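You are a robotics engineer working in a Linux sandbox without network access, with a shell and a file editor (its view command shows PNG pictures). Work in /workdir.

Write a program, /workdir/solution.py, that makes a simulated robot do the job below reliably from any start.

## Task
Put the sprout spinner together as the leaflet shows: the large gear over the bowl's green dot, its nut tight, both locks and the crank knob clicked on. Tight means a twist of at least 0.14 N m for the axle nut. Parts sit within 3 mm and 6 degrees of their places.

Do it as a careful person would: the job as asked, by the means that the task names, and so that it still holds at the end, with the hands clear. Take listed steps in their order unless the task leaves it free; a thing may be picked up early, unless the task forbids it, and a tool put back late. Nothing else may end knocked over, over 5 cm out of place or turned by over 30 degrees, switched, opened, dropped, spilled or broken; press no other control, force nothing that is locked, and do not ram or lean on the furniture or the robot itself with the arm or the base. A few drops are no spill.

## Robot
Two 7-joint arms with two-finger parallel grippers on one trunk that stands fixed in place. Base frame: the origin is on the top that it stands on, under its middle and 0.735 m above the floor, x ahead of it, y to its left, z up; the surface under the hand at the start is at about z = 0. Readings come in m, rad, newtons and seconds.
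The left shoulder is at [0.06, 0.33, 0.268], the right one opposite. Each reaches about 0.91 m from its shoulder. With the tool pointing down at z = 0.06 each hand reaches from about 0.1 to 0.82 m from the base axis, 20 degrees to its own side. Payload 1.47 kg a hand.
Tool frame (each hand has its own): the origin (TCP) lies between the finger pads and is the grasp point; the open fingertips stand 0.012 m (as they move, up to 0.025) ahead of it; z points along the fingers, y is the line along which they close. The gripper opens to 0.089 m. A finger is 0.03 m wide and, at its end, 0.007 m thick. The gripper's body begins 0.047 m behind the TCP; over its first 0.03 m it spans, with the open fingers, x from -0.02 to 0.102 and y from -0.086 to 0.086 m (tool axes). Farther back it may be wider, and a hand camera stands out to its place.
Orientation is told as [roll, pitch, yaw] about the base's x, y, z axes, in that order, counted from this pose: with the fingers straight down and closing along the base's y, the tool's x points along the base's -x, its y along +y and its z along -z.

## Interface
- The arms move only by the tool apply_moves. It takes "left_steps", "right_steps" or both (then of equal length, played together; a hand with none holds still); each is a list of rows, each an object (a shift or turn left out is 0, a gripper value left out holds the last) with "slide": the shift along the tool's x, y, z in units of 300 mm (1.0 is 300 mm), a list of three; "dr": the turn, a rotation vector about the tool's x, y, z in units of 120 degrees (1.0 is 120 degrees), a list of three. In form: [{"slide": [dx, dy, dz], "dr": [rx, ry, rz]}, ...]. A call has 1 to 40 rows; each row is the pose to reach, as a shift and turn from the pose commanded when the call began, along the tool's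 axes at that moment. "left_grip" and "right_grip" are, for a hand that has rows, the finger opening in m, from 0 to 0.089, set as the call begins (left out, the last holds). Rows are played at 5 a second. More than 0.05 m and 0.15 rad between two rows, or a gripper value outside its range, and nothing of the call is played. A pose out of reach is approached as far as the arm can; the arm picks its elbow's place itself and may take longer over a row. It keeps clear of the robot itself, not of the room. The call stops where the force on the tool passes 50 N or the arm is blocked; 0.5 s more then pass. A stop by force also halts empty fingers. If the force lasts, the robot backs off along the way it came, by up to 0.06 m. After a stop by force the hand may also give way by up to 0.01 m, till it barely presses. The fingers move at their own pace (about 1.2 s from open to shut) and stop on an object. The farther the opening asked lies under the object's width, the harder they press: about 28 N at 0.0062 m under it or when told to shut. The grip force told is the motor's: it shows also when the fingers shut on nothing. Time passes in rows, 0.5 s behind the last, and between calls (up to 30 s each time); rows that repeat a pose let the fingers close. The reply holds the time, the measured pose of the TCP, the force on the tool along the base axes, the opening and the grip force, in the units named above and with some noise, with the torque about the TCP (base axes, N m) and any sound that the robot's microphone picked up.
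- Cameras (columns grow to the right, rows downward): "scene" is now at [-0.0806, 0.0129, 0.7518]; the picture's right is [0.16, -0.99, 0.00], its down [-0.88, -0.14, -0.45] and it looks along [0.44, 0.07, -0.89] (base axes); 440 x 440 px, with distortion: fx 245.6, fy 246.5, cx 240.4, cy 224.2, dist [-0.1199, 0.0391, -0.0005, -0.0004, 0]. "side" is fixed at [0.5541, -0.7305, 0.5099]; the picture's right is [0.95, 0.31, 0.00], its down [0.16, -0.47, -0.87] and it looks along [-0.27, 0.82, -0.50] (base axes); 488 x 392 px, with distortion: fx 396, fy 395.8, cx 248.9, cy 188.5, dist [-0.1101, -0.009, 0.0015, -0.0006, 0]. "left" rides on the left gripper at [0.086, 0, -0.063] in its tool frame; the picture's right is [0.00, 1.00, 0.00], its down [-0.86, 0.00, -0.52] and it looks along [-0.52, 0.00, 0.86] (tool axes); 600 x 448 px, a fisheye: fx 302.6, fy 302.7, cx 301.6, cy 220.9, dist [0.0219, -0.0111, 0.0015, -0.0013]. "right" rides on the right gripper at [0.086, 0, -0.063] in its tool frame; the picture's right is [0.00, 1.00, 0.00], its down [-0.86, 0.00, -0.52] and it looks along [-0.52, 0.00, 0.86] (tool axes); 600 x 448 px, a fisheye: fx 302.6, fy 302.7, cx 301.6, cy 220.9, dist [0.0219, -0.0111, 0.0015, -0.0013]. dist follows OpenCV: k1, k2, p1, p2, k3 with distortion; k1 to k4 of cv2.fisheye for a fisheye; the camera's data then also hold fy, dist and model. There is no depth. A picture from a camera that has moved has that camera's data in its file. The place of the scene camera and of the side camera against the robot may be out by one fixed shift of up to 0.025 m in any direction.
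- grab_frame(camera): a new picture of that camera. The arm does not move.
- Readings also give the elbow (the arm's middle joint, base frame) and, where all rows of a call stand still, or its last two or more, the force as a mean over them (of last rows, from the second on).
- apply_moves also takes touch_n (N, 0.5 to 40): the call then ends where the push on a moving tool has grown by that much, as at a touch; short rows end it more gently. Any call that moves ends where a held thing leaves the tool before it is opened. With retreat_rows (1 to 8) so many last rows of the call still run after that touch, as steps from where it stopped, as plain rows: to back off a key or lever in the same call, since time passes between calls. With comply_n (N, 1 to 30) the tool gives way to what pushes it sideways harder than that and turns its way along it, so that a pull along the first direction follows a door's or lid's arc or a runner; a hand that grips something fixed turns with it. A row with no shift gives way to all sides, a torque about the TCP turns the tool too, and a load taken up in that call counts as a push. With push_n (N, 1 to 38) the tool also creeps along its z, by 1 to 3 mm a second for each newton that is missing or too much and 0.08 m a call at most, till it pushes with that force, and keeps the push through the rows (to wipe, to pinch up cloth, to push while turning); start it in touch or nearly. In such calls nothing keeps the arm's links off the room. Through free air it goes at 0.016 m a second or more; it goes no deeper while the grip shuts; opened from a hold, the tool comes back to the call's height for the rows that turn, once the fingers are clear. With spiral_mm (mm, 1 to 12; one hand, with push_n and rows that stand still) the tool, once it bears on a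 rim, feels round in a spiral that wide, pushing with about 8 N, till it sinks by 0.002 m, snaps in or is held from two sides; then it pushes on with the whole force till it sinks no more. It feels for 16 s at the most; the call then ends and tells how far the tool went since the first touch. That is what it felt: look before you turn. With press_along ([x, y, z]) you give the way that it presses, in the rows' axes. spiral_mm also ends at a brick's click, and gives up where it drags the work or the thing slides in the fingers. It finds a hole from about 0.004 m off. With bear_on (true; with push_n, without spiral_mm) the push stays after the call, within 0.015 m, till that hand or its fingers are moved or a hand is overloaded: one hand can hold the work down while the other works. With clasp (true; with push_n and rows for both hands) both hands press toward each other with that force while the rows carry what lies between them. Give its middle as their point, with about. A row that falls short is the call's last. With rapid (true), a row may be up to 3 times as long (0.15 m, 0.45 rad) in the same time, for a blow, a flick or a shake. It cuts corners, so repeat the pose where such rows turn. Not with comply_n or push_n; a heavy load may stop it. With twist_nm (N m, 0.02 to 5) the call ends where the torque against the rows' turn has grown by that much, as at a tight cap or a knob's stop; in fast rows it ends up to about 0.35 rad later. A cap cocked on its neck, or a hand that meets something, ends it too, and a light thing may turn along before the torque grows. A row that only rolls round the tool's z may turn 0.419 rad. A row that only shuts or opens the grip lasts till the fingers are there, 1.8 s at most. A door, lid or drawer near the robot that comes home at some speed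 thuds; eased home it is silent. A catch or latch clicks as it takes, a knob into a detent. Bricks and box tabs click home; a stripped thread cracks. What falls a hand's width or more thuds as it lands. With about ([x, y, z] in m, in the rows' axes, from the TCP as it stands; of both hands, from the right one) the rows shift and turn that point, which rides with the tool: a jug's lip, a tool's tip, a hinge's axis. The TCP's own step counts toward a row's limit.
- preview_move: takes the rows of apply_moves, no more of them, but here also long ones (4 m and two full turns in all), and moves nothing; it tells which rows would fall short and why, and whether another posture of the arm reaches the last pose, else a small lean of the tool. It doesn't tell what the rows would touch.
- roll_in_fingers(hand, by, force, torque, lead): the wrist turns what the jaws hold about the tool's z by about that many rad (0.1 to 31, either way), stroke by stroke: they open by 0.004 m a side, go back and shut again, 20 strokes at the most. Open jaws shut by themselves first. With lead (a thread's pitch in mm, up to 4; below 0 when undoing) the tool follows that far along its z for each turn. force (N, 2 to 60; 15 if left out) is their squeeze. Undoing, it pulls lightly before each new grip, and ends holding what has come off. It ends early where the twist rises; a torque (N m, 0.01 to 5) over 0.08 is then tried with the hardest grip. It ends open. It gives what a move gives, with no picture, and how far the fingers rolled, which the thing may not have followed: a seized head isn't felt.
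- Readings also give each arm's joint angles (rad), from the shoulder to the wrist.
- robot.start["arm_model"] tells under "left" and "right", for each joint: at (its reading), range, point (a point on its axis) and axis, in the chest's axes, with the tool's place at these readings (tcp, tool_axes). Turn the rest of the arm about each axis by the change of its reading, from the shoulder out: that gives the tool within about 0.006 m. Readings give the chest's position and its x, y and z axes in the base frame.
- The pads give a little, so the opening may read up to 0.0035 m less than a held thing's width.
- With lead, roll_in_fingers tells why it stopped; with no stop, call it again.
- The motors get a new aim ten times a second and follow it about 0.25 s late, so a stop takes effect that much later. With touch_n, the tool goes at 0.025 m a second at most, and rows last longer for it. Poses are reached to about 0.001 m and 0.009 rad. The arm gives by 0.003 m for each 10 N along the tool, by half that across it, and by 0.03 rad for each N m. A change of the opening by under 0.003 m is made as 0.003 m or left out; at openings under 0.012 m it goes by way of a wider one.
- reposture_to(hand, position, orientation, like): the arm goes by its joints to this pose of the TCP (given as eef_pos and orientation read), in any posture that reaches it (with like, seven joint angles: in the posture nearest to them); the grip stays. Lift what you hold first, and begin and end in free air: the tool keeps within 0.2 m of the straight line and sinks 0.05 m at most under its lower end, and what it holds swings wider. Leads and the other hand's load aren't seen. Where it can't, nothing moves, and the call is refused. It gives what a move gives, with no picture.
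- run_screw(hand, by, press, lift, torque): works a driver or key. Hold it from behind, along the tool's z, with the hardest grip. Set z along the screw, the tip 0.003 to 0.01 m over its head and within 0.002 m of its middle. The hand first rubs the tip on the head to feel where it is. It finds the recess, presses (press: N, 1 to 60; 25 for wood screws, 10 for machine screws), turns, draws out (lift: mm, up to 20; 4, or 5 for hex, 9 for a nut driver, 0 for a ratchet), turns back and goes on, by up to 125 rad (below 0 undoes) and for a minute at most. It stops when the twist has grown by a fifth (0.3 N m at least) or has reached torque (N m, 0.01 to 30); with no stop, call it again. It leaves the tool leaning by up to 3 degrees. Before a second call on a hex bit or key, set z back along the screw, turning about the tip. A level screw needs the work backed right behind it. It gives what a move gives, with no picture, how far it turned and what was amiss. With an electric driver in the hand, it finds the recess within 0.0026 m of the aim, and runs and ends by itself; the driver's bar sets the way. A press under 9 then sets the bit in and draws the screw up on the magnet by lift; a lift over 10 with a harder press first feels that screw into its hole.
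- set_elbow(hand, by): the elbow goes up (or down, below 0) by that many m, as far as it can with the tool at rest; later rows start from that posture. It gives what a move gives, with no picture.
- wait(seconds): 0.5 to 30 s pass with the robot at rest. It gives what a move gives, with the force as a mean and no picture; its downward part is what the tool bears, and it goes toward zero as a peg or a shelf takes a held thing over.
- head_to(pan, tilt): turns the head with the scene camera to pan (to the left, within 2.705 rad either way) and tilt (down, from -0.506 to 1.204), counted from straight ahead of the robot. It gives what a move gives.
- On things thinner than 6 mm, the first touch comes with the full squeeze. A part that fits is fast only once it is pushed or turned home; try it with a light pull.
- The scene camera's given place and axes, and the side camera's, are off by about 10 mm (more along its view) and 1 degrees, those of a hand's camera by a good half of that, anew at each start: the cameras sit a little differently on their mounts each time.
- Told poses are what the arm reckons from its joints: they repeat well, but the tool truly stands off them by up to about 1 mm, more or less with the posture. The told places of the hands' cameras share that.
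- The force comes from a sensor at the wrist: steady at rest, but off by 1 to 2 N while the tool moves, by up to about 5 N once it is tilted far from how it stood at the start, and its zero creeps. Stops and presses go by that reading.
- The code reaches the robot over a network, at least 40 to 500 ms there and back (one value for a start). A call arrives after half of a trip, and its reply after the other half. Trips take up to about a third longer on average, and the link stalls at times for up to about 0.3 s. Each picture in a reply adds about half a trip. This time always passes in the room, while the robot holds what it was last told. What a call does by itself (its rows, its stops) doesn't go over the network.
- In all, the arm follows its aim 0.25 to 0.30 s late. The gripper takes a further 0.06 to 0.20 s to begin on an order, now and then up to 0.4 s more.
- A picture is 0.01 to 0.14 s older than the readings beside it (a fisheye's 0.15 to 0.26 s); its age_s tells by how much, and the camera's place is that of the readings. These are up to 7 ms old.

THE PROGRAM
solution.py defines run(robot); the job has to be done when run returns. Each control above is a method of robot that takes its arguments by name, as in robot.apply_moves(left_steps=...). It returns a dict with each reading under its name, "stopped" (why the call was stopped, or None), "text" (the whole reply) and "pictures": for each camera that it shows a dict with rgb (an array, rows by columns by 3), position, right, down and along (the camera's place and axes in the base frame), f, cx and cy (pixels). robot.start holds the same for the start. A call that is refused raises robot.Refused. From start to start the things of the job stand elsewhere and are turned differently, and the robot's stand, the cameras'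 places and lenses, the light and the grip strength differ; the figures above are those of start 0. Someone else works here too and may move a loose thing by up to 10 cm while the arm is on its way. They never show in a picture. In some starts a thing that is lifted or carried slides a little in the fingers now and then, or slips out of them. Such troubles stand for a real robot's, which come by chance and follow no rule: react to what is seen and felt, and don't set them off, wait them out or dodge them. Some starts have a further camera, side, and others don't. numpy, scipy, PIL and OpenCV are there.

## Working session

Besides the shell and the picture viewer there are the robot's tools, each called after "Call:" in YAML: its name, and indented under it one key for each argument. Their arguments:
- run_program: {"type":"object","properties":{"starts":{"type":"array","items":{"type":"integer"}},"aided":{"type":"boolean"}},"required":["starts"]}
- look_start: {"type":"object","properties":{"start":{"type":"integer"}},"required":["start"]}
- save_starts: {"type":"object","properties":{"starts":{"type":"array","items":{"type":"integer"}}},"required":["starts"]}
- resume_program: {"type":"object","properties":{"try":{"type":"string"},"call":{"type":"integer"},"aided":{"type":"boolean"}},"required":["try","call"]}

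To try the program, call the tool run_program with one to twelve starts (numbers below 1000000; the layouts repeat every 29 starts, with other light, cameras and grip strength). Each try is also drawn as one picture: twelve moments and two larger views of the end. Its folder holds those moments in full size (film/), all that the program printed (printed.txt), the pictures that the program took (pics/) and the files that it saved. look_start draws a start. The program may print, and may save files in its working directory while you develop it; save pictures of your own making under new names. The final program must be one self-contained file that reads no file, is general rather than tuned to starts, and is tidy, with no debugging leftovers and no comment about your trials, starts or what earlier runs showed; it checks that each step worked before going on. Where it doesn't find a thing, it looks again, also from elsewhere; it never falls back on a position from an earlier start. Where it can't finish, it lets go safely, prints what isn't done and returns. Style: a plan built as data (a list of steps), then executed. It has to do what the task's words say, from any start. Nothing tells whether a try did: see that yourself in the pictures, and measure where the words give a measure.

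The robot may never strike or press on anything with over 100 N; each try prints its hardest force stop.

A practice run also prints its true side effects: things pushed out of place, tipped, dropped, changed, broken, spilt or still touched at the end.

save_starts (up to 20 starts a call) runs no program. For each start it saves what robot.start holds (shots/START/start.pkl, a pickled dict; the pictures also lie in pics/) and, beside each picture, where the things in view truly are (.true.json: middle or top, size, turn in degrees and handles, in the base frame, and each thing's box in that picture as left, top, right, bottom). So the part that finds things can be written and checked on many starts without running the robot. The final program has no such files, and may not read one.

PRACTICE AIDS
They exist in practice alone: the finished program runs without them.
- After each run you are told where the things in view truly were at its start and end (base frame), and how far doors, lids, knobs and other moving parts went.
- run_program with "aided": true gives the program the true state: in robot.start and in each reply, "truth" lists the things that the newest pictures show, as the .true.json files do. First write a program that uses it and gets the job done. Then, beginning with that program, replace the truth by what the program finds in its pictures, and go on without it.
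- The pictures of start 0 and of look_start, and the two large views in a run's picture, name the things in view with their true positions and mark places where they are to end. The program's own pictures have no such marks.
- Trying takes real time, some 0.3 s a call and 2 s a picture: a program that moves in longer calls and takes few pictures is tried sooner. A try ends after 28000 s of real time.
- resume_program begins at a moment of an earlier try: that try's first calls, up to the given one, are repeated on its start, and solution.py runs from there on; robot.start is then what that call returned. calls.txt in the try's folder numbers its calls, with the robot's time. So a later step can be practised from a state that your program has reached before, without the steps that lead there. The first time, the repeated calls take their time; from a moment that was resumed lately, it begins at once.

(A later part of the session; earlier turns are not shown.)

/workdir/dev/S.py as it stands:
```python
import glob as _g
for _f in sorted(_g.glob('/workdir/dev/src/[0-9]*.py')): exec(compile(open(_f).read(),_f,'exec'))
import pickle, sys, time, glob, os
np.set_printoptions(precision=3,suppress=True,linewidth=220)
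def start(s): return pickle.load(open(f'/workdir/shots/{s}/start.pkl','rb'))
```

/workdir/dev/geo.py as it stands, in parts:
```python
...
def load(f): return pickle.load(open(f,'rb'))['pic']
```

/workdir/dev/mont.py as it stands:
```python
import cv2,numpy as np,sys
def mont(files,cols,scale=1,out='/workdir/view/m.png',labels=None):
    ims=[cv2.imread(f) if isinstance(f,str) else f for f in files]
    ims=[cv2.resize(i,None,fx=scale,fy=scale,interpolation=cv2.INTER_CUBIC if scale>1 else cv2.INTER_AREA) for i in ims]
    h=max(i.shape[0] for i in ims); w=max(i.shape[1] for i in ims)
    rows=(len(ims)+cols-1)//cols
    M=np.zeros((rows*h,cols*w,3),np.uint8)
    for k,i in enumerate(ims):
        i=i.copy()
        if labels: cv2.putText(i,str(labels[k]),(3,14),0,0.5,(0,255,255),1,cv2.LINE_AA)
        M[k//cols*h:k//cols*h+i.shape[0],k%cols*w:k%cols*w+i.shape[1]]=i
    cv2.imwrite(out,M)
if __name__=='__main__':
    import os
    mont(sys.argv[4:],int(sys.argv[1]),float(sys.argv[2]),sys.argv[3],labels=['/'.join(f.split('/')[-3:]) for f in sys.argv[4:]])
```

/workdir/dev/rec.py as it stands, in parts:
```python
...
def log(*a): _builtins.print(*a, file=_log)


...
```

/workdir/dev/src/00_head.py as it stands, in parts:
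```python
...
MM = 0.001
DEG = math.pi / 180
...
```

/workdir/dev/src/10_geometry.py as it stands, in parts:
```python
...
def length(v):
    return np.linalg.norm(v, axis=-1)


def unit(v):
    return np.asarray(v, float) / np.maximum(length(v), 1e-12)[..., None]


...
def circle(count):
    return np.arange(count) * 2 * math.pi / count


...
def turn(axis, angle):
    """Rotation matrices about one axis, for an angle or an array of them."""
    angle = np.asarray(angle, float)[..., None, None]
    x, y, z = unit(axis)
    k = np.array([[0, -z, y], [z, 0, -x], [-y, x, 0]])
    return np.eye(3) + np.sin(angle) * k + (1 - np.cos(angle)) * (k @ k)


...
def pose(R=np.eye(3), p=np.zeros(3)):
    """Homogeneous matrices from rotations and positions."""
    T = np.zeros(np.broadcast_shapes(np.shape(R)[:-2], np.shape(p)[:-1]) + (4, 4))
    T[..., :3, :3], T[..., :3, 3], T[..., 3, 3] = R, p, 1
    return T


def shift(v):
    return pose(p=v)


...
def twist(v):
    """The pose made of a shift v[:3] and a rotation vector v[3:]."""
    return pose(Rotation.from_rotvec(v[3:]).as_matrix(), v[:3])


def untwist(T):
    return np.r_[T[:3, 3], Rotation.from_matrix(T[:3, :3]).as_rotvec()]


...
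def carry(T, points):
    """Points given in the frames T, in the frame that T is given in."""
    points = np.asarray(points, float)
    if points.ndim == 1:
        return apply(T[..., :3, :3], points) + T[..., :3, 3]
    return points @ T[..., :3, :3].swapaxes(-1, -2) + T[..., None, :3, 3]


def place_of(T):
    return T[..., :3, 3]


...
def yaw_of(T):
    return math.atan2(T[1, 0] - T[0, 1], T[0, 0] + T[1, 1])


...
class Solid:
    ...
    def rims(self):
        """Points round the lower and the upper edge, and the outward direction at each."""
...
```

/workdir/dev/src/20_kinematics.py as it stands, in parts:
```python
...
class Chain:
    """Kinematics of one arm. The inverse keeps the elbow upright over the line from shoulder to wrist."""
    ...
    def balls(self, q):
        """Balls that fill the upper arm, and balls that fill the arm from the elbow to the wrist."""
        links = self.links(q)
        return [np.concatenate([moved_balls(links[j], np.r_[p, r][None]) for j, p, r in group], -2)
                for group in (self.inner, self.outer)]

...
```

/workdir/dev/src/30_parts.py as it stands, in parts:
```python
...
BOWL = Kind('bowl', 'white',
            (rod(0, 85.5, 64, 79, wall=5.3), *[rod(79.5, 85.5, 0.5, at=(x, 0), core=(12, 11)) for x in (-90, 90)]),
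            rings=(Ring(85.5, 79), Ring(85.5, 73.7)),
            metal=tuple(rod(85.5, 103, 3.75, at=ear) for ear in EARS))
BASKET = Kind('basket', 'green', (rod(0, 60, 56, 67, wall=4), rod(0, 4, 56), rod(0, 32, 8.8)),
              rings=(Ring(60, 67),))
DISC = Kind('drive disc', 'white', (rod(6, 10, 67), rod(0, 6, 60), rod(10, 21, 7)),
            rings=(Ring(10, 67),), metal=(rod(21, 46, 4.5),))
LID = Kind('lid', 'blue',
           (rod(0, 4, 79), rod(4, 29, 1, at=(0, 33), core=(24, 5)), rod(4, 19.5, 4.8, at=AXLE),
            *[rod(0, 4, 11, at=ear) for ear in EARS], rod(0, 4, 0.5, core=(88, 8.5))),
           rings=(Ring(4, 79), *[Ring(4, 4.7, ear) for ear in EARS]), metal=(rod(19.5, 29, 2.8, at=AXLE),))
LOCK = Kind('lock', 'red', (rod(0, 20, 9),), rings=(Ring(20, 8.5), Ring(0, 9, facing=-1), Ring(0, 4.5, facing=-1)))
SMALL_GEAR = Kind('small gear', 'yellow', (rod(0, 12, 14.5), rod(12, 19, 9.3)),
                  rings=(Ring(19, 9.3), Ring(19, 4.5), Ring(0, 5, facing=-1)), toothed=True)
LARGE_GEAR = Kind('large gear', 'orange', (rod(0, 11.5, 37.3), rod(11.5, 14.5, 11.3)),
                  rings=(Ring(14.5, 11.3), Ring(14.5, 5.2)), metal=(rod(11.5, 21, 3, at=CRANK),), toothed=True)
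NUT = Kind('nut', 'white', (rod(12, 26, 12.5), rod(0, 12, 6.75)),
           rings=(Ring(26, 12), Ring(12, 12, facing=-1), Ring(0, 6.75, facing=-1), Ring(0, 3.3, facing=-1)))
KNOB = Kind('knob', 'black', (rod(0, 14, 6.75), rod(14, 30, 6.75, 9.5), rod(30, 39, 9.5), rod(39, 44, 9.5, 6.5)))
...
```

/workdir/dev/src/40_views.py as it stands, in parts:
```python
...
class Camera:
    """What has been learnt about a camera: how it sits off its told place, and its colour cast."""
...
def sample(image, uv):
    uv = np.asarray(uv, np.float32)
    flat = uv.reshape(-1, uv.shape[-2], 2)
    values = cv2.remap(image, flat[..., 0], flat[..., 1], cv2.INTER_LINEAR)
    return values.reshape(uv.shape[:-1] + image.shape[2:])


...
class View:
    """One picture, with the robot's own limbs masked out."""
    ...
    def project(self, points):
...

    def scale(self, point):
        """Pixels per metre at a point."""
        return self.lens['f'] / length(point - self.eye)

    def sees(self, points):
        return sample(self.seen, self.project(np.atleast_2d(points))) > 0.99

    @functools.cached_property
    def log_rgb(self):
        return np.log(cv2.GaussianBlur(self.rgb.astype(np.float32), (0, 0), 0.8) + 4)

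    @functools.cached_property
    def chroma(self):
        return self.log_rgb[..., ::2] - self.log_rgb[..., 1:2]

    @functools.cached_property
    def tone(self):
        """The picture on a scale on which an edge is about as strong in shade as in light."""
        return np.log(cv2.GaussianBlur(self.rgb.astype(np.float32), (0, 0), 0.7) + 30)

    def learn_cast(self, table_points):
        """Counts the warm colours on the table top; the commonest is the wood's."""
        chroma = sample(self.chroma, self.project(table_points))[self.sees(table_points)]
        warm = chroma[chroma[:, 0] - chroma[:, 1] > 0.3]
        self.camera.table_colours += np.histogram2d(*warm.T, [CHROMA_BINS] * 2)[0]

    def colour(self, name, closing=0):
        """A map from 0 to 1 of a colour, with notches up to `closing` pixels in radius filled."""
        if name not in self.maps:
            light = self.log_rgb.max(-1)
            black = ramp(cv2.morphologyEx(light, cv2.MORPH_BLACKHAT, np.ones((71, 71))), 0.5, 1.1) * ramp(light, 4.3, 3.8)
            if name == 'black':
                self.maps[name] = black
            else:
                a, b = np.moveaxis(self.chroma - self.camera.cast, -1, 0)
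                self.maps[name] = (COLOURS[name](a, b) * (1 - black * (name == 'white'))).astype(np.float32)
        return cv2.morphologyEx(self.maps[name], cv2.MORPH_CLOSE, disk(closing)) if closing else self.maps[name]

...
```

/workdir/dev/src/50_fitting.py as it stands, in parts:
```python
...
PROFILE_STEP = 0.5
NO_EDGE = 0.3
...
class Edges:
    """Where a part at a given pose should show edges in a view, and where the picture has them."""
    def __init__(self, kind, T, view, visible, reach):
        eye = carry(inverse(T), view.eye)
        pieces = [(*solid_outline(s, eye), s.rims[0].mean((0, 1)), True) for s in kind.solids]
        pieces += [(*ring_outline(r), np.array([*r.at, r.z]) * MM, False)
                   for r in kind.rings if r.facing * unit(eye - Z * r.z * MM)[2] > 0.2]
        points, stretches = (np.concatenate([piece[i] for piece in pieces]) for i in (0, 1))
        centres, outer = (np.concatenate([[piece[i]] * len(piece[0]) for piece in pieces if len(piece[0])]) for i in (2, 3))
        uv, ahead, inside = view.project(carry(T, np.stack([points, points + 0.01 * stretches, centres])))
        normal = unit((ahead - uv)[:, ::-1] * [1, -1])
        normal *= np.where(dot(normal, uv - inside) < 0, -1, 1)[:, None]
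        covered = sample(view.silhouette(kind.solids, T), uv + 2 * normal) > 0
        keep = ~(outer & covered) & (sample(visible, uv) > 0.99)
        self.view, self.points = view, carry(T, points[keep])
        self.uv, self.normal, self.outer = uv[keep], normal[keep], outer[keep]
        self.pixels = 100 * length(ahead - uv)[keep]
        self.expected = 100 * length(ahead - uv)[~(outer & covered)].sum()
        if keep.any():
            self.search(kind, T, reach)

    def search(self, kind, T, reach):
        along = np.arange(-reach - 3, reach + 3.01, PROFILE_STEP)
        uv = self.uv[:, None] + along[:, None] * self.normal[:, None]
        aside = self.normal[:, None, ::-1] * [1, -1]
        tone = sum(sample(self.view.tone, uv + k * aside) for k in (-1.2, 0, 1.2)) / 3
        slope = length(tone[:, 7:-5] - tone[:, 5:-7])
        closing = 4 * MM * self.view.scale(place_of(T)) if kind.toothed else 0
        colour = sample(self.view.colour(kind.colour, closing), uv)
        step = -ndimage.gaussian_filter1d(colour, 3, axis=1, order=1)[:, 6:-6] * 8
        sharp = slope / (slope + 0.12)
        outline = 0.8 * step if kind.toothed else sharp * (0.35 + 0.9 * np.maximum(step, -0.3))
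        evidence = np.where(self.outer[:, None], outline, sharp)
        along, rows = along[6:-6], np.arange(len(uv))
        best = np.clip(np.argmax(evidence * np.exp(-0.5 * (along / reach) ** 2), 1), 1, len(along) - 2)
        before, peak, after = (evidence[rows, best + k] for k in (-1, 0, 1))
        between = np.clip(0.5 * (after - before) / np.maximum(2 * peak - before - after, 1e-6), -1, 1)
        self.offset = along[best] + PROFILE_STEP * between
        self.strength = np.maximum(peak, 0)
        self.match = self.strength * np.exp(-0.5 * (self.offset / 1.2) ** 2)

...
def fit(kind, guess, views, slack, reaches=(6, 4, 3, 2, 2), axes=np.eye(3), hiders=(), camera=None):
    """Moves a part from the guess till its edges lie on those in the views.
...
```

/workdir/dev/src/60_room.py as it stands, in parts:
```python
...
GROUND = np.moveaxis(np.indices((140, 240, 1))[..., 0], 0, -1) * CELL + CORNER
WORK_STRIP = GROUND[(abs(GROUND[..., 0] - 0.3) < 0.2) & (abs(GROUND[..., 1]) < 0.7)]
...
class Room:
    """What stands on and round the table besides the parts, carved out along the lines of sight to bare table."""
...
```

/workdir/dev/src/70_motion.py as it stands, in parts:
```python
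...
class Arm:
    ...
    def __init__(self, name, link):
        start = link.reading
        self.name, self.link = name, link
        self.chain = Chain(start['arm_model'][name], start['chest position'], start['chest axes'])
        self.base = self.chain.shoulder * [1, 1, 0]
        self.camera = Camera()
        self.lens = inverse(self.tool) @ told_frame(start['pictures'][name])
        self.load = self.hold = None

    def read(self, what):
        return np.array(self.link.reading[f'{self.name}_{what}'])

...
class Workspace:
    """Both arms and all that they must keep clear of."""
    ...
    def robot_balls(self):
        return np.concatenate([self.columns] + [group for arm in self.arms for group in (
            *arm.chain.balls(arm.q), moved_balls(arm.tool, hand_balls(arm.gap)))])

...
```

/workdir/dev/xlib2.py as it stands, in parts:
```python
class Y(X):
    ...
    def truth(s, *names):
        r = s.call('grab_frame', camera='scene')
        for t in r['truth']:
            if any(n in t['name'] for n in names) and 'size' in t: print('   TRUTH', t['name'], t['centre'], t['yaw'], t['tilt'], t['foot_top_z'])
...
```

```bash
cd /workdir/runs; for d in 020_*; do echo -n "$d $(grep -o ' w=[0-9]*' $d/log.txt | tail -1) $(grep -c 'leant\|hardest' $d/log.txt); "; done; echo; grep -B3 -m5 'blocked' 020_start23/log.txt | cut -c1-260; grep -B2 REFUSED 020_*/log.txt | cut -c1-250; cat > ../dev/calls.py <<'E'
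import pickle
def calls(d):
    out=[]
    with open(f'/workdir/runs/{d}/calls.pkl','rb') as f:
        while True:
            try: out.append(pickle.load(f))
            except EOFError: return out
E
cat > ../dev/t18.py <<'E'
from S import *
from calls import calls
for d in sorted(glob.glob('/workdir/runs/020_*')):
    d=d.split('/')[-1]; st=pickle.load(open(f'/workdir/runs/{d}/start.pkl','rb')); last=st
    C={h:Chain(st['arm_model'][h],st['chest position'],st['chest axes']) for h in('left','right')}; my=0; odd=[]
    for n,name,k,r in calls(d):
        if isinstance(r,str) or name!='reposture_to': continue
        h=k['hand']; q0=np.array(last[h+'_joint angles']); q=np.array(r[h+'_joint angles']); dq=abs(q-q0).max(); dt=r['time']-last['time']
        if h=='left':
            o=C[h].balls(np.linspace(q0,q,10))[1]; y=(o[...,1]+o[...,3]).max()
            if r['stopped']: print(d,n,'blocked at y',(o[-1,:,1]+o[-1,:,3]).round(3),'goal',(lambda o:(o[:,1]+o[:,3]).max())(C[h].balls(np.array(k['like']))[1]))
            else: my=max(my,y)
        if abs(q-k['like']).max()>.15 and not r['stopped']: odd.append((n,(q-k['like']).round(2)))
        last=r
    print(d,'max y',round(my,3),odd)
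E
cd ../dev; python3 t18.py
```

```text
020_start0  w=425 0; 020_start11  w=401 0; 020_start12  w=414 0; 020_start16  w=464 0; 020_start17  w=432 0; 020_start22  w=394 0; 020_start23  w=446 55; 020_start3  w=476 0; 020_start4  w=484 0; 020_start5  w=453 0; 020_start7  w=439 0; 020_start9  w=468 0; 
  #55 t=73.7 w=189 repost {'hand': 'left'} p[187.6, 174.7, 132.7] F[1.4, 0.0, 0.1] M[0.01, 0.16, -0.01] gap 88.8 q[0.58, -0.43, -0.02, 2.74, 0.29, 1.3, -2.72]
    planned q [ 0.57 -0.42  0.    2.74  0.29  1.3  -2.72] miss 0.46
  #56 snap left spinner basket 0.148 0.175
  #57 t=76.6 w=197 repost {'hand': 'left'} p[185.7, 174.1, 173.8] F[0.7, -0.3, 0.2] M[0.04, 0.07, -0.03] gap 88.8 q[0.49, -0.5, 0.08, 2.67, 0.3, 1.46, -2.71] the left forearm leant on something, up to 91 N hardest press of base, trunk or arm so far: 89 N stopp
--
    planned q [-0.11  0.07  0.    2.65  0.52  1.46 -2.91] miss 0.62
  #60 snap left spinner basket 0.148 0.175
  #61 t=81.2 w=210 repost {'hand': 'left'} p[210.9, 226.9, 179.6] F[1.4, 0.0, 0.6] M[0.05, 0.03, -0.12] gap 88.8 q[-0.12, -0.18, -0.02, 2.62, 0.5, 1.71, -2.79] hardest press of base, trunk or arm so far: 89 N
  #62 t=85.0 w=217 repost {'hand': 'left'} p[196.1, 112.7, 188.7] F[0.1, 0.3, 0.1] M[-0.04, 0.02, 0.01] gap 88.8 q[0.96, -0.49, 0.03, 2.59, 0.04, 1.29, -0.15] the left forearm leant on something, up to 35 N hardest press of base, trunk or arm so far: 89 N stop
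  #63 t=86.2 w=220 repost {'hand': 'left'} p[191.2, 109.0, 189.5] F[0.4, 0.2, 0.1] M[-0.03, 0.04, 0.01] gap 88.8 q[0.98, -0.5, 0.04, 2.59, 0.03, 1.29, -0.17] the left forearm leant on something, up to 14 N hardest press of base, trunk or arm so far: 89 N stopp
  #64 t=87.4 w=223 repost {'hand': 'left'} p[196.2, 111.4, 188.9] F[0.2, 0.3, 0.1] M[-0.04, 0.02, 0.01] gap 88.8 q[0.95, -0.5, 0.04, 2.59, 0.04, 1.28, -0.08] the left forearm leant on something, up to 37 N hardest press of base, trunk or arm so far: 89 N stopp
  #65 t=88.5 w=225 repost {'hand': 'left'} p[197.4, 113.9, 187.0] F[0.1, 0.1, 0.3] M[-0.01, -0.01, 0.0] gap 88.8 q[0.93, -0.5, 0.05, 2.6, 0.04, 1.28, -0.04] the left forearm leant on something, up to 36 N hardest press of base, trunk or arm so far: 89 N stoppe
020_start3/log.txt-  #122 t=168.3 w=449 repost {'hand': 'right'} p[604.8, -409.4, 329.7] F[0.2, -0.1, 0.1] M[0.02, 0.04, -0.01] gap 88.8 q[-0.16, 0.26, 0.02, 1.42, -0.01, 1.46, -2.88]
020_start3/log.txt-  #123 t=175.8 w=464 repost {'hand': 'right'} p[490.4, 12.6, 329.8] F[-0.2, 0.0, 0.0] M[-0.01, -0.02, 0.0] gap 88.8 q[0.7, 0.26, -0.04, 1.43, 0.01, 1.46, 2.87]
020_start3/log.txt:  #124 REFUSED reposture_to {'hand': 'right'} it found no way there; nothing moved
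020_start0 max y 0.591 [(83, array([-0.17,  0.  ,  0.17, -0.  , -0.  ,  0.  ,  0.  ])), (84, array([-0.17,  0.  ,  0.17, -0.  , -0.  ,  0.  ,  0.  ]))]
020_start11 max y 0.57 []
020_start12 max y 0.84 []
020_start16 max y 0.548 []
020_start17 max y 0.456 []
020_start22 max y 0.45 [(45, array([ 0.15,  0.  , -0.15, -0.  ,  0.01,  0.  , -0.01])), (46, array([ 0.15, -0.  , -0.15, -0.  ,  0.01,  0.  , -0.01])), (93, array([ 0.16,  0.  , -0.16, -0.  , -0.  ,  0.  , -0.  ])), (94, array([ 0.16,  0.  , -0.16, -0.  , -0.  ,  0.  , -0.  ]))]
020_start23 57 blocked at y [0.377 0.421 0.465 0.424 0.432 0.387 0.35  0.314 0.286 0.234 0.288] goal 0.4764148117794588
020_start23 62 blocked at y [0.426 0.455 0.484 0.471 0.428 0.373 0.341 0.28  0.231 0.165 0.199] goal 0.4916302949518802
020_start23 63 blocked at y [0.43  0.457 0.484 0.473 0.427 0.372 0.341 0.278 0.228 0.162 0.194] goal 0.4955646838557299
020_start23 64 blocked at y [0.426 0.455 0.484 0.471 0.428 0.373 0.341 0.28  0.231 0.165 0.2  ] goal 0.4941158162303215
020_start23 65 blocked at y [0.425 0.454 0.483 0.469 0.428 0.373 0.341 0.281 0.232 0.167 0.202] goal 0.5002987458378012
020_start23 max y 0.483 []
020_start3 max y 0.455 [(90, array([-0.22, -0.  ,  0.22,  0.  , -0.01, -0.  ,  0.01])), (91, array([-0.22,  0.  ,  0.22, -0.  , -0.01, -0.  ,  0.  ]))]
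020_start4 max y 0.458 [(99, array([-0.18,  0.  ,  0.18,  0.  , -0.  , -0.  , -0.  ])), (100, array([-0.18,  0.  ,  0.18,  0.  , -0.  , -0.  ,  0.  ]))]
020_start5 max y 0.461 [(45, array([ 0.18,  0.01, -0.19, -0.01,  0.02,  0.01, -0.02]))]
020_start7 max y 0.555 [(53, array([ 0.19, -0.  , -0.19,  0.  , -0.01,  0.  ,  0.01])), (54, array([ 0.19, -0.  , -0.19,  0.  , -0.01,  0.  ,  0.01]))]
020_start9 max y 0.46 [(4, array([-0.15,  0.  ,  0.16, -0.  , -0.01, -0.  ,  0.02])), (5, array([-0.15,  0.  ,  0.16, -0.  , -0.02, -0.  ,  0.02]))]
```

```bash
cd /workdir/dev; cat > D.py <<'E'
from S import *
from mont import mont
RUNS={int(d.split('start')[-1]):d for d in sorted(glob.glob('/workdir/runs/017_*')+glob.glob('/workdir/runs/020_*')+glob.glob('/workdir/runs/021_*')+glob.glob('/workdir/runs/022_*')) if os.path.exists(d+'/truth.pkl')}
class FakeRobot:
    Refused=Exception
    def __init__(s,st): s.start=st
class Run:
    def __init__(s,n):
        d=s.dir=RUNS[n] if isinstance(n,int) else '/workdir/runs/'+n; s.n=n; s.st=pickle.load(open(d+'/start.pkl','rb'))
        s.truth=pickle.load(open(d+'/truth.pkl','rb')) if os.path.exists(d+'/truth.pkl') else None
        s.w=w=Workspace(FakeRobot(s.st)); s.cams={a.name:a.camera for a in w.arms}; s.arms={a.name:a for a in w.arms}
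        s.first={k:View(p,s.cams.get(k) or Camera(),w.robot_balls()) for k,p in s.st['pictures'].items()}
        for v in s.first.values(): v.learn_cast(WORK_STRIP)
        s.raw={int(f[-8:-4]):pickle.load(open(f,'rb')) for f in sorted(glob.glob(d+'/v*.pkl'))}; s.cache={}
        s.survey=s.views('survey')
        for v in s.survey: v.learn_cast(WORK_STRIP)
    def view(s,k):
        if k not in s.cache:
            x=s.raw[k]; s.w.link.reading=x['read']; v=View(x['pic'],s.cams.get(x['cam']) or Camera(),s.w.robot_balls())
            v.truth,v.tag,v.cam,v.k,v.tool=x['truth'],x['tag'],x['cam'],k,s.arms[x['cam']].tool if x['cam'] in s.arms else None; s.cache[k]=v
        return s.cache[k]
    def views(s,tag,cam=None): return [s.view(k) for k,x in s.raw.items() if x['tag'].startswith(tag) and cam in (None,x['cam'])]
    def tags(s): return list(dict.fromkeys(x['tag'] for x in s.raw.values()))
    def true(s,name): return s.truth[name]
def bgr(v): return np.ascontiguousarray(v.rgb[:,:,::-1])
def show_room(r,k=2):
    im=cv2.applyColorMap(np.uint8(np.clip(r.heights/.35,0,1)*255),cv2.COLORMAP_VIRIDIS); im[r.table]=(120,160,200)
    return cv2.resize(im[::-1,::-1][:110],None,fx=k,fy=k,interpolation=cv2.INTER_NEAREST)
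def draw(v,kind,T,size=460,half=None,gam=.7,extra=None,edges=True):
    c=v.project(carry(T,kind.middle)); half=half or max(kind.extent*v.scale(carry(T,kind.middle))*1.25,20); k=size/2/half
    M=np.array([[k,0,size/2-k*c[0]],[0,k,size/2-k*c[1]]])
    im=cv2.warpAffine(v.rgb[:,:,::-1],M,(size,size),flags=cv2.INTER_CUBIC).astype(np.float32)
    im=np.ascontiguousarray((255*np.clip(im/max(np.percentile(im,99.5),1),0,1)**gam).astype(np.uint8))
    e=Edges(kind,T,v,v.seen,2)
    if len(e.points) and edges:
        for p,m,o in zip(e.uv,e.match,e.outer):
            q=M@np.r_[p,1]; cv2.circle(im,tuple(int(x*16) for x in q),20,(0,255,0) if m>NO_EDGE else (255,0,255),-1,cv2.LINE_AA,4)
    for s in kind.metal*edges:
        for p in v.project(carry(T,s.rims[0].reshape(-1,3))):
            q=M@np.r_[p,1]; cv2.circle(im,tuple(int(x*16) for x in q),12,(255,255,0),-1,cv2.LINE_AA,4)
    if extra: cv2.putText(im,extra,(3,size-6),0,.42,(0,255,255),1,cv2.LINE_AA)
    return im
E
cat > t19.py <<'E'
from D import *
ims=[]
for n in RUNS:
    r=Run(n); bases=[a.base for a in r.w.arms]; out=[]
    for vs in (list(r.first.values()),r.survey):
        room=Room(vs,[],bases); out.append([GROUND[0,:,1][room.heights[round((x+.5)/.01)]<.9].max().round(2).item() for x in(.05,.4,.6)])
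    print(n,r.true('spinner bowl')[0]['centre'][1],out,len(r.survey)); ims.append(show_room(room))
mont(ims,4,labels=list(RUNS),scale=.8)
E
python3 t19.py
```

```text
1 -0.126 [[0.58, 0.58, 0.59], [0.58, 0.58, 0.58]] 5
2 0.094 [[0.82, 0.81, 0.8], [0.8, 0.8, 0.79]] 5
3 -0.209 [[0.49, 0.49, 0.48], [0.48, 0.48, 0.48]] 5
6 -0.023 [[0.75, 0.72, 0.7], [0.66, 0.66, 0.66]] 5
0 0.073 [[0.84, 0.82, 0.79], [0.78, 0.78, 0.78]] 5
11 0.083 [[0.79, 0.79, 0.78], [0.77, 0.77, 0.77]] 5
12 0.311 [[0.89, 0.92, 0.97], [0.97, 0.97, 0.97]] 5
16 0.006 [[0.7, 0.69, 0.69], [0.67, 0.67, 0.66]] 5
17 -0.202 [[0.49, 0.49, 0.48], [0.48, 0.47, 0.47]] 5
22 -0.214 [[0.48, 0.48, 0.48], [0.48, 0.48, 0.48]] 5
23 -0.195 [[0.51, 0.5, 0.49], [0.47, 0.47, 0.46]] 5
4 -0.213 [[0.47, 0.47, 0.47], [0.47, 0.47, 0.42]] 5
5 -0.171 [[0.48, 0.48, 0.48], [0.48, 0.48, 0.48]] 5
7 -0.099 [[0.63, 0.61, 0.6], [0.59, 0.6, 0.6]] 5
9 -0.228 [[0.48, 0.49, 0.49], [0.48, 0.48, 0.47]] 5
```

View /workdir/view/m.png

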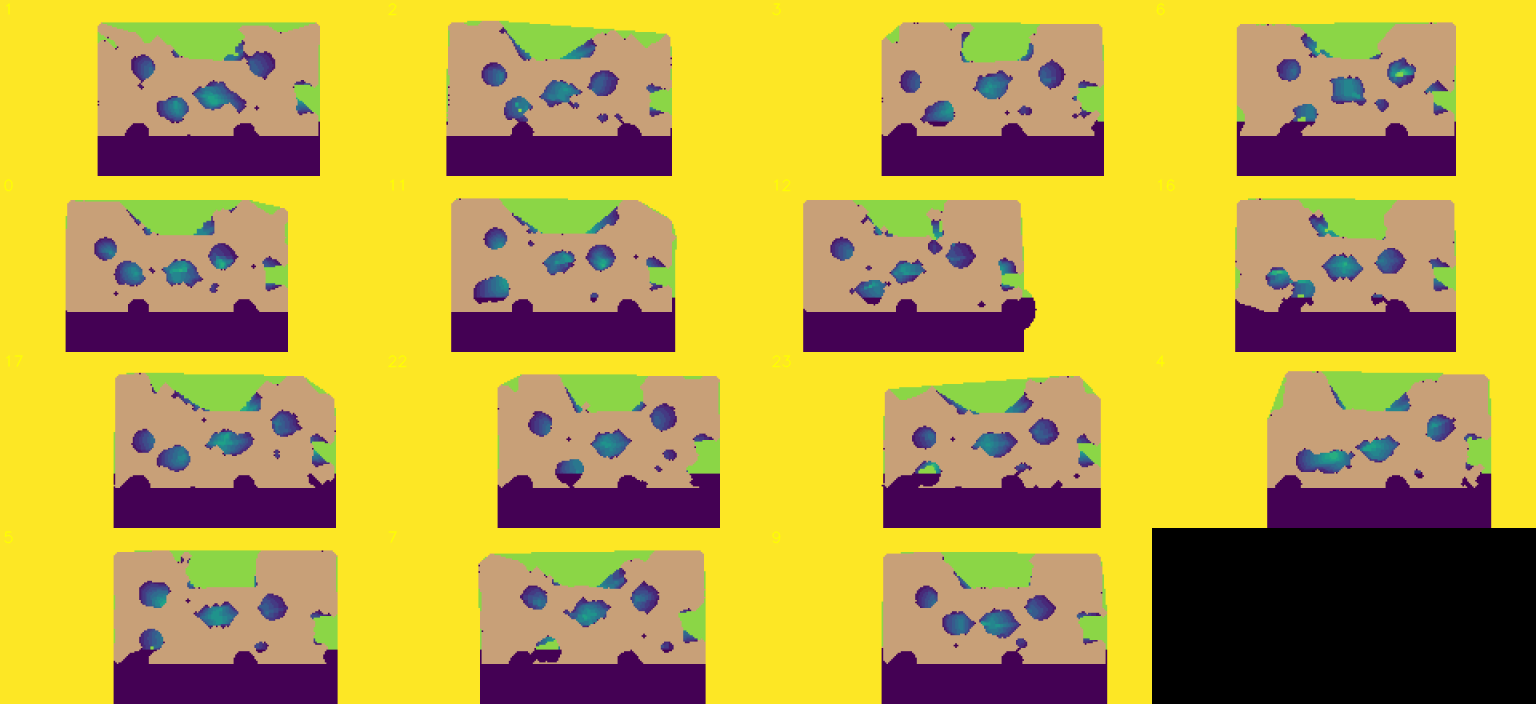

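```bash
cd /workdir/dev; python3 - <<'E'
p='src/40_views.py'; s=open(p).read()
a=s.index("    @functools.cached_property\n    def log_rgb"); b=s.index("    def learn_cast")
s=s[:a]+"""    @functools.cached_property
    def smooth(self):
        return cv2.GaussianBlur(self.rgb.astype(np.float32), (0, 0), 0.75)

    @functools.cached_property
    def chroma(self):
        return np.log((self.smooth[..., ::2] + 4) / (self.smooth[..., 1:2] + 4))

"""+s[b:]
s=s.replace("light = self.log_rgb.max(-1)","light = np.log(self.smooth.max(-1) + 4)")
open(p,'w').write(s)
p='src/50_fitting.py'; s=open(p).read()
a=s.index("        tone = sum("); b=s.index("        self.strength =")
s=s[:a]+"""        rgb = sum(sample(self.view.smooth, uv + k * aside) for k in (-1.2, 0, 1.2)) / 3
        slope = length(rgb[:, 7:-5] - rgb[:, 5:-7]) / (rgb.mean((1, 2))[:, None] + 30)
        closing = 4 * MM * self.view.scale(place_of(T)) if kind.toothed else 0
        colour = sample(self.view.colour(kind.colour, closing), uv)
        step = -ndimage.gaussian_filter1d(colour, 3, axis=1, order=1)[:, 6:-6] * 8
        sharp = slope / (slope + 0.12)
        outline = 0.8 * step if kind.toothed else sharp * (0.35 + 0.9 * np.maximum(step, -0.3))
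        signal = np.where(self.outer[:, None] & kind.toothed, step, slope)
        evidence = np.where(self.outer[:, None], outline, sharp) * (signal >= ndimage.maximum_filter1d(signal, 3, axis=1))
        along, rows = along[6:-6], np.arange(len(uv))
        best = np.clip(np.argmax(evidence * np.exp(-0.5 * (along / reach) ** 2), 1), 1, len(along) - 2)
        before, peak, after = (signal[rows, best + k] for k in (-1, 0, 1))
        between = np.clip(0.5 * (after - before) / np.maximum(2 * peak - before - after, 1e-6), -1, 1)
        self.offset = along[best] + PROFILE_STEP * between
"""+s[b:]
s=s.replace("self.strength = np.maximum(peak, 0)","self.strength = np.maximum(evidence[rows, best], 0)")
open(p,'w').write(s)
E
cat >> D.py <<'E'
def tpose(t,kind):
    c=np.array(t['centre']); return pose(turn(Z,t['yaw']*DEG),[c[0],c[1],t['foot_top_z'][0]])
def calibrate(r,verbose=False):
    T=tpose(r.true('spinner bowl')[0],BOWL); out={}
    for h in r.cams:
        vs=r.views('calib',h)+[v for v in r.survey if v.cam==h]; r.cams[h].mount=pose()
        f=fit(BOWL,T,vs,np.array([5*MM,5*MM,1e-5,1e-5,1e-5,.05]),(8,5,3,2,2,1.5),camera=r.cams[h]); out[h]=f
        if verbose: print(r.n,h,len(vs),'err',((place_of(f.pose)-place_of(T))*1000).round(1),round((yaw_of(f.pose)-yaw_of(T))/DEG,1),'mount',(untwist(r.cams[h].mount)*1000).round(1),'q',round(f.quality,2))
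    return out
def calibrated(n):
    r=Run(n); f=f'/tmp/cal_{n}.pkl'
    if not os.path.exists(f): calibrate(r); pickle.dump({h:c.mount for h,c in r.cams.items()},open(f,'wb'))
    for h,m in pickle.load(open(f,'rb')).items(): r.cams[h].mount=m
    return r
E
cat > t20.py <<'E'
from D import *
for n in RUNS:
    r=Run(n); t=time.time(); o=calibrate(r,True)
print(time.time()-t)
mont([draw(v,BOWL,o[v.cam].pose,400) for v in r.views('calib')][:8],4)
E
python3 t20.py
```

```text
1 left 7 err [0.1 0.8 0. ] 0.1 mount [-3.7  2.9  3.7  5.5  0.9  1. ] q 0.63
1 right 7 err [-0.2 -0.9  0. ] -0.2 mount [ 1.5 -5.2  0.5 11.4 -0.7 -5.5] q 0.69
2 left 8 err [2.5 0.8 0. ] 1.5 mount [-0.9  0.3  7.6  6.1 -4.  -7.4] q 0.31
2 right 7 err [-1.3 -0.7  0. ] -0.2 mount [ 2.1  0.4 -2.7 -9.8  6.7 -4.8] q 0.63
3 left 7 err [ 0.8 -0.6  0. ] -0.2 mount [-1.7  3.5 -1.1 12.  -5.5 -2.3] q 0.6
3 right 8 err [-0.6  0.7  0. ] -0.3 mount [-6.  -6.9  2.  -1.3  5.4  2.7] q 0.56
6 left 8 err [-0.8  0.3  0. ] 0.2 mount [-2.4  2.6 -1.3 -4.2 -4.2  1.2] q 0.59
6 right 7 err [ 0.2 -0.3  0. ] 0.5 mount [-0.9 -0.4 -1.   1.5 -7.7  5.9] q 0.66
0 left 8 err [ 0.3 -0.   0. ] 0.2 mount [ -1.5  -0.4  -0.2 -17.2   4.2  -4.2] q 0.51
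0 right 7 err [1.  0.9 0. ] 0.4 mount [ 2.2 -2.3  5.5  3.3 -5.8  0.8] q 0.61
11 left 8 err [-0.6  0.6  0. ] -0.0 mount [ 3.8 -1.8  7.8  1.   7.7 -2.7] q 0.61
11 right 7 err [-1.  -0.1  0. ] 0.0 mount [-6.6 -2.5  5.   3.   2.5  8.4] q 0.65
12 left 9 err [0.4 1.7 0. ] 0.4 mount [  3.4  -3.4  -0.5 -13.    3.7  -4.9] q 0.49
12 right 6 err [0.6 0.3 0. ] 0.3 mount [-1.5  0.4  3.1  5.   4.8 -3.3] q 0.63
16 left 8 err [0.8 0.1 0. ] 0.2 mount [ -2.6   0.1   3.9 -13.1  -7.1  -4.1] q 0.62
16 right 7 err [ 0.6 -1.2 -0. ] 0.4 mount [ 2.2  1.4 -0.4 -1.1  4.  -0.5] q 0.66
17 left 7 err [ 0.  -0.6  0. ] 0.7 mount [ 3.2 -9.1  7.2  2.7  6.7  0.3] q 0.56
17 right 8 err [0.8 0.6 0. ] 0.4 mount [ -1.7  -2.7  -0.5 -11.6   3.2  -2.4] q 0.62
22 left 7 err [-0.3  1.   0. ] 0.5 mount [ 4.4  2.6  2.  -2.8 -5.5 -6.4] q 0.58
22 right 8 err [ 0.3 -1.3  0. ] -0.2 mount [ 2.4  1.2  1.6  7.3 -1.  -6. ] q 0.61
23 left 7 err [0.7 1.  0. ] -0.1 mount [-1.7  0.1 -8.7  3.5  9.2  2.7] q 0.66
23 right 8 err [-0.3 -0.5  0. ] -0.2 mount [  6.1  -1.9  -4.7   3.2   1.2 -14.5] q 0.69
4 left 7 err [-0.3 -0.4  0. ] -0.0 mount [ 7.6  1.3  6.8  6.2  7.  -8.2] q 0.65
4 right 8 err [ 0.6 -0.4  0. ] -0.4 mount [-2.3 -7.6 14.4  2.7  2.1 -2.3] q 0.64
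5 left 7 err [-0.3  0.   0. ] 0.5 mount [ -1.    2.6   5.2  -1.8   3.  -10.7] q 0.61
5 right 8 err [-0.6 -0.9  0. ] 0.1 mount [ 0.2 -3.7 11.7 -6.8  1.7 -5.1] q 0.65
7 left 7 err [1.5 0.7 0. ] -0.1 mount [-3.5  1.2  4.9 -4.3 -8.1  4.4] q 0.68
7 right 8 err [-0.2  0.6  0. ] -0.2 mount [-0.2 -4.1 12.6 -2.3 -0.4  1.9] q 0.65
9 left 7 err [ 1.1 -1.   0. ] 0.2 mount [-0.5  3.5 -7.1 -3.1 -3.   2. ] q 0.53
9 right 8 err [-0.1 -0.4 -0. ] -0.7 mount [ 2.6  1.8  1.3 15.5 16.7 -3.7] q 0.28
0.6273627281188965
```

View /workdir/view/m.png

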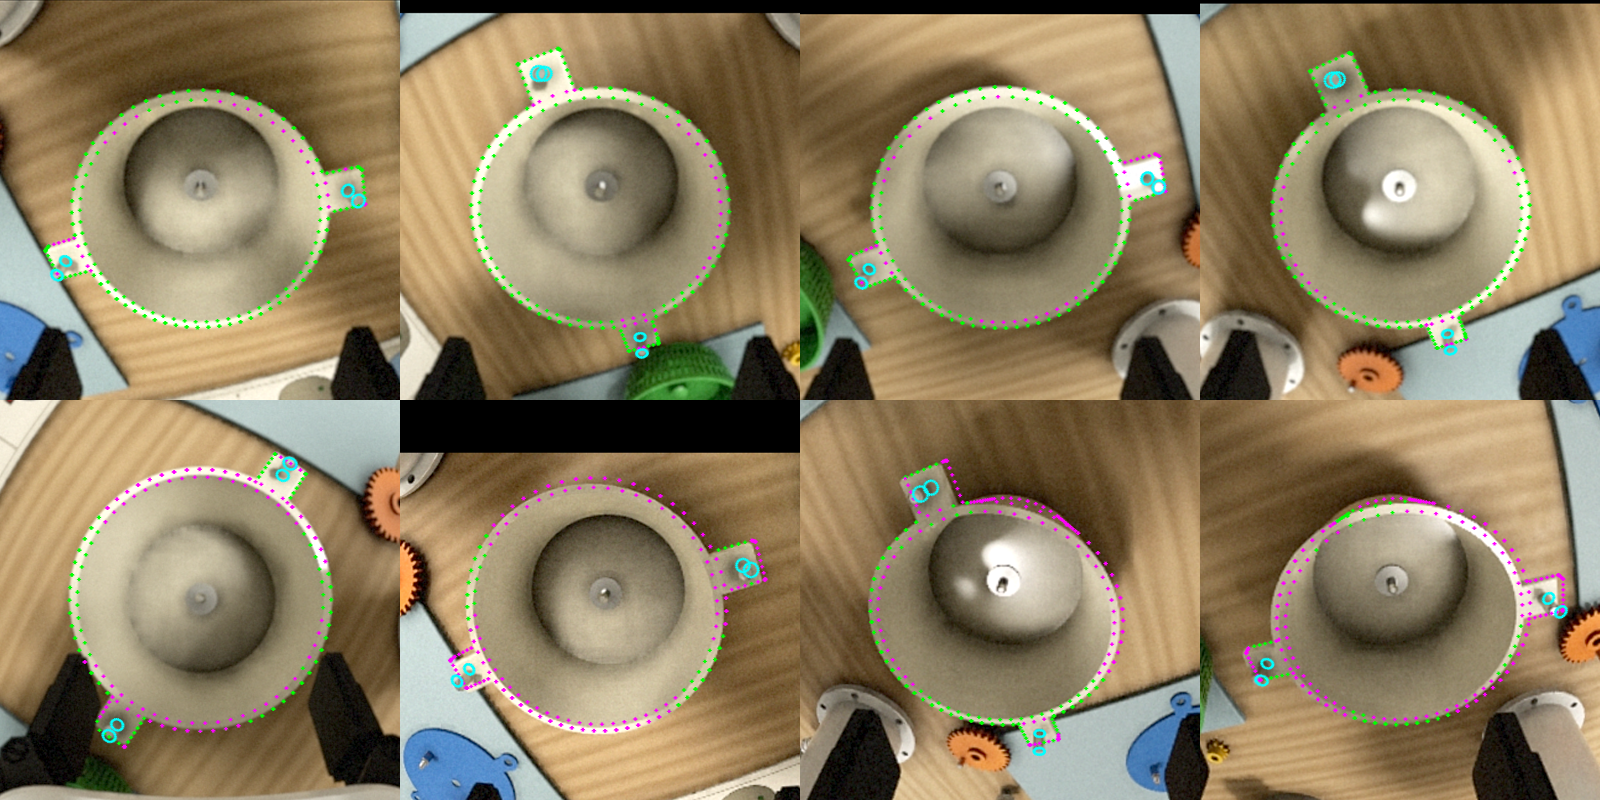

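```bash
cd /workdir/dev; python3 - <<'E'
p='src/50_fitting.py'; s=open(p).read()
s=s.replace("""for r in kind.rings if r.facing * unit(eye - Z * r.z * MM)[2] > 0.2]""","""for r in kind.rings if reach <= 4 and r.facing * unit(eye - Z * r.z * MM)[2] > 0.2]""")
open(p,'w').write(s)
s=open('D.py').read().replace("(8,5,3,2,2,1.5)","(16,12,8,6,5,3,2,2,1.5)"); open('D.py','w').write(s)
E
cat > t20.py <<'E'
from D import *
rng=np.random.default_rng(0); M=[];Er=[]
for n in RUNS:
    r=Run(n); T=tpose(r.true('spinner bowl')[0],BOWL)
    for h in r.cams:
        vs=r.views('calib',h)+[v for v in r.survey if v.cam==h]; res=[]
        for k in range(3):
            r.cams[h].mount=pose(); G=T@twist(np.r_[rng.normal(0,.005,2),0,0,0,rng.normal(0,.04)]) if k else T
            f=fit(BOWL,G,vs,np.array([8*MM,8*MM,1e-5,1e-5,1e-5,.08]),(16,12,8,6,5,3,2,2,1.5),camera=r.cams[h]); res.append(f.quality)
            if not k: M.append(untwist(r.cams[h].mount)); Er.append(place_of(f.pose)-place_of(T))
        if min(res)<.5 or np.ptp(res)>.02: print(n,h,np.round(res,2))
print(np.mean(M,0)*1000,np.std(M,0)*1000,np.mean(Er,0)*1000,np.std(Er,0)*1000)
E
python3 t20.py
```

```text
12 left [0.49 0.49 0.49]
[ 0.176 -1.068  2.758 -0.713  1.367 -1.97 ] [3.521 3.263 5.559 6.938 5.125 4.754] [0.135 0.042 0.002] [0.693 0.743 0.001]
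```

```bash
cd /workdir/dev; cat > t21.py <<'E'
from D import *
KINDS={'spinner basket':BASKET,'drive disc':DISC,'spinner lid':LID,'small gear':SMALL_GEAR,'large gear':LARGE_GEAR,'lid lock':LOCK,'axle nut':NUT,'black crank knob':KNOB}
def instances(name,runs=None):
    for n in runs or RUNS:
        r=calibrated(n)
        for tag in r.tags():
            if tag.startswith(name):
                xy=np.array(tag.split()[-2:],float); vs=r.views(tag)
                ts=[min([t for t in v.truth if t['name']==name],key=lambda t:length(np.array(t['centre'][:2])-xy),default=None) for v in vs]
                ok=[i for i,t in enumerate(ts) if t and length(np.array(t['centre'][:2])-xy)<.003]
                if ok: yield r,ts[ok[0]],[vs[i] for i in ok]
if __name__=='__main__':
    ims=[]
    for name in sys.argv[2:]:
        k=KINDS[name]; c=0
        for r,t,vs in instances(name):
            if t['tilt']>2 and k is not KNOB: continue
            v=min(vs,key=lambda v:unit(v.eye-t['centre'])[2]); T=tpose(t,k) if k is not KNOB else shift(np.array(t['centre'])-k.middle)
            ims.append(draw(v,k,T,320,edges=False,extra=f"{r.n} el {math.asin(unit(v.eye-t['centre'])[2])/DEG:.0f}")); c+=1
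            if c==int(sys.argv[1]): break
    mont(ims,5)
E
rm -f /tmp/cal_*; python3 t21.py 5 'lid lock' 'axle nut' 'small gear' 'black crank knob'
```

```text
(no output)
```

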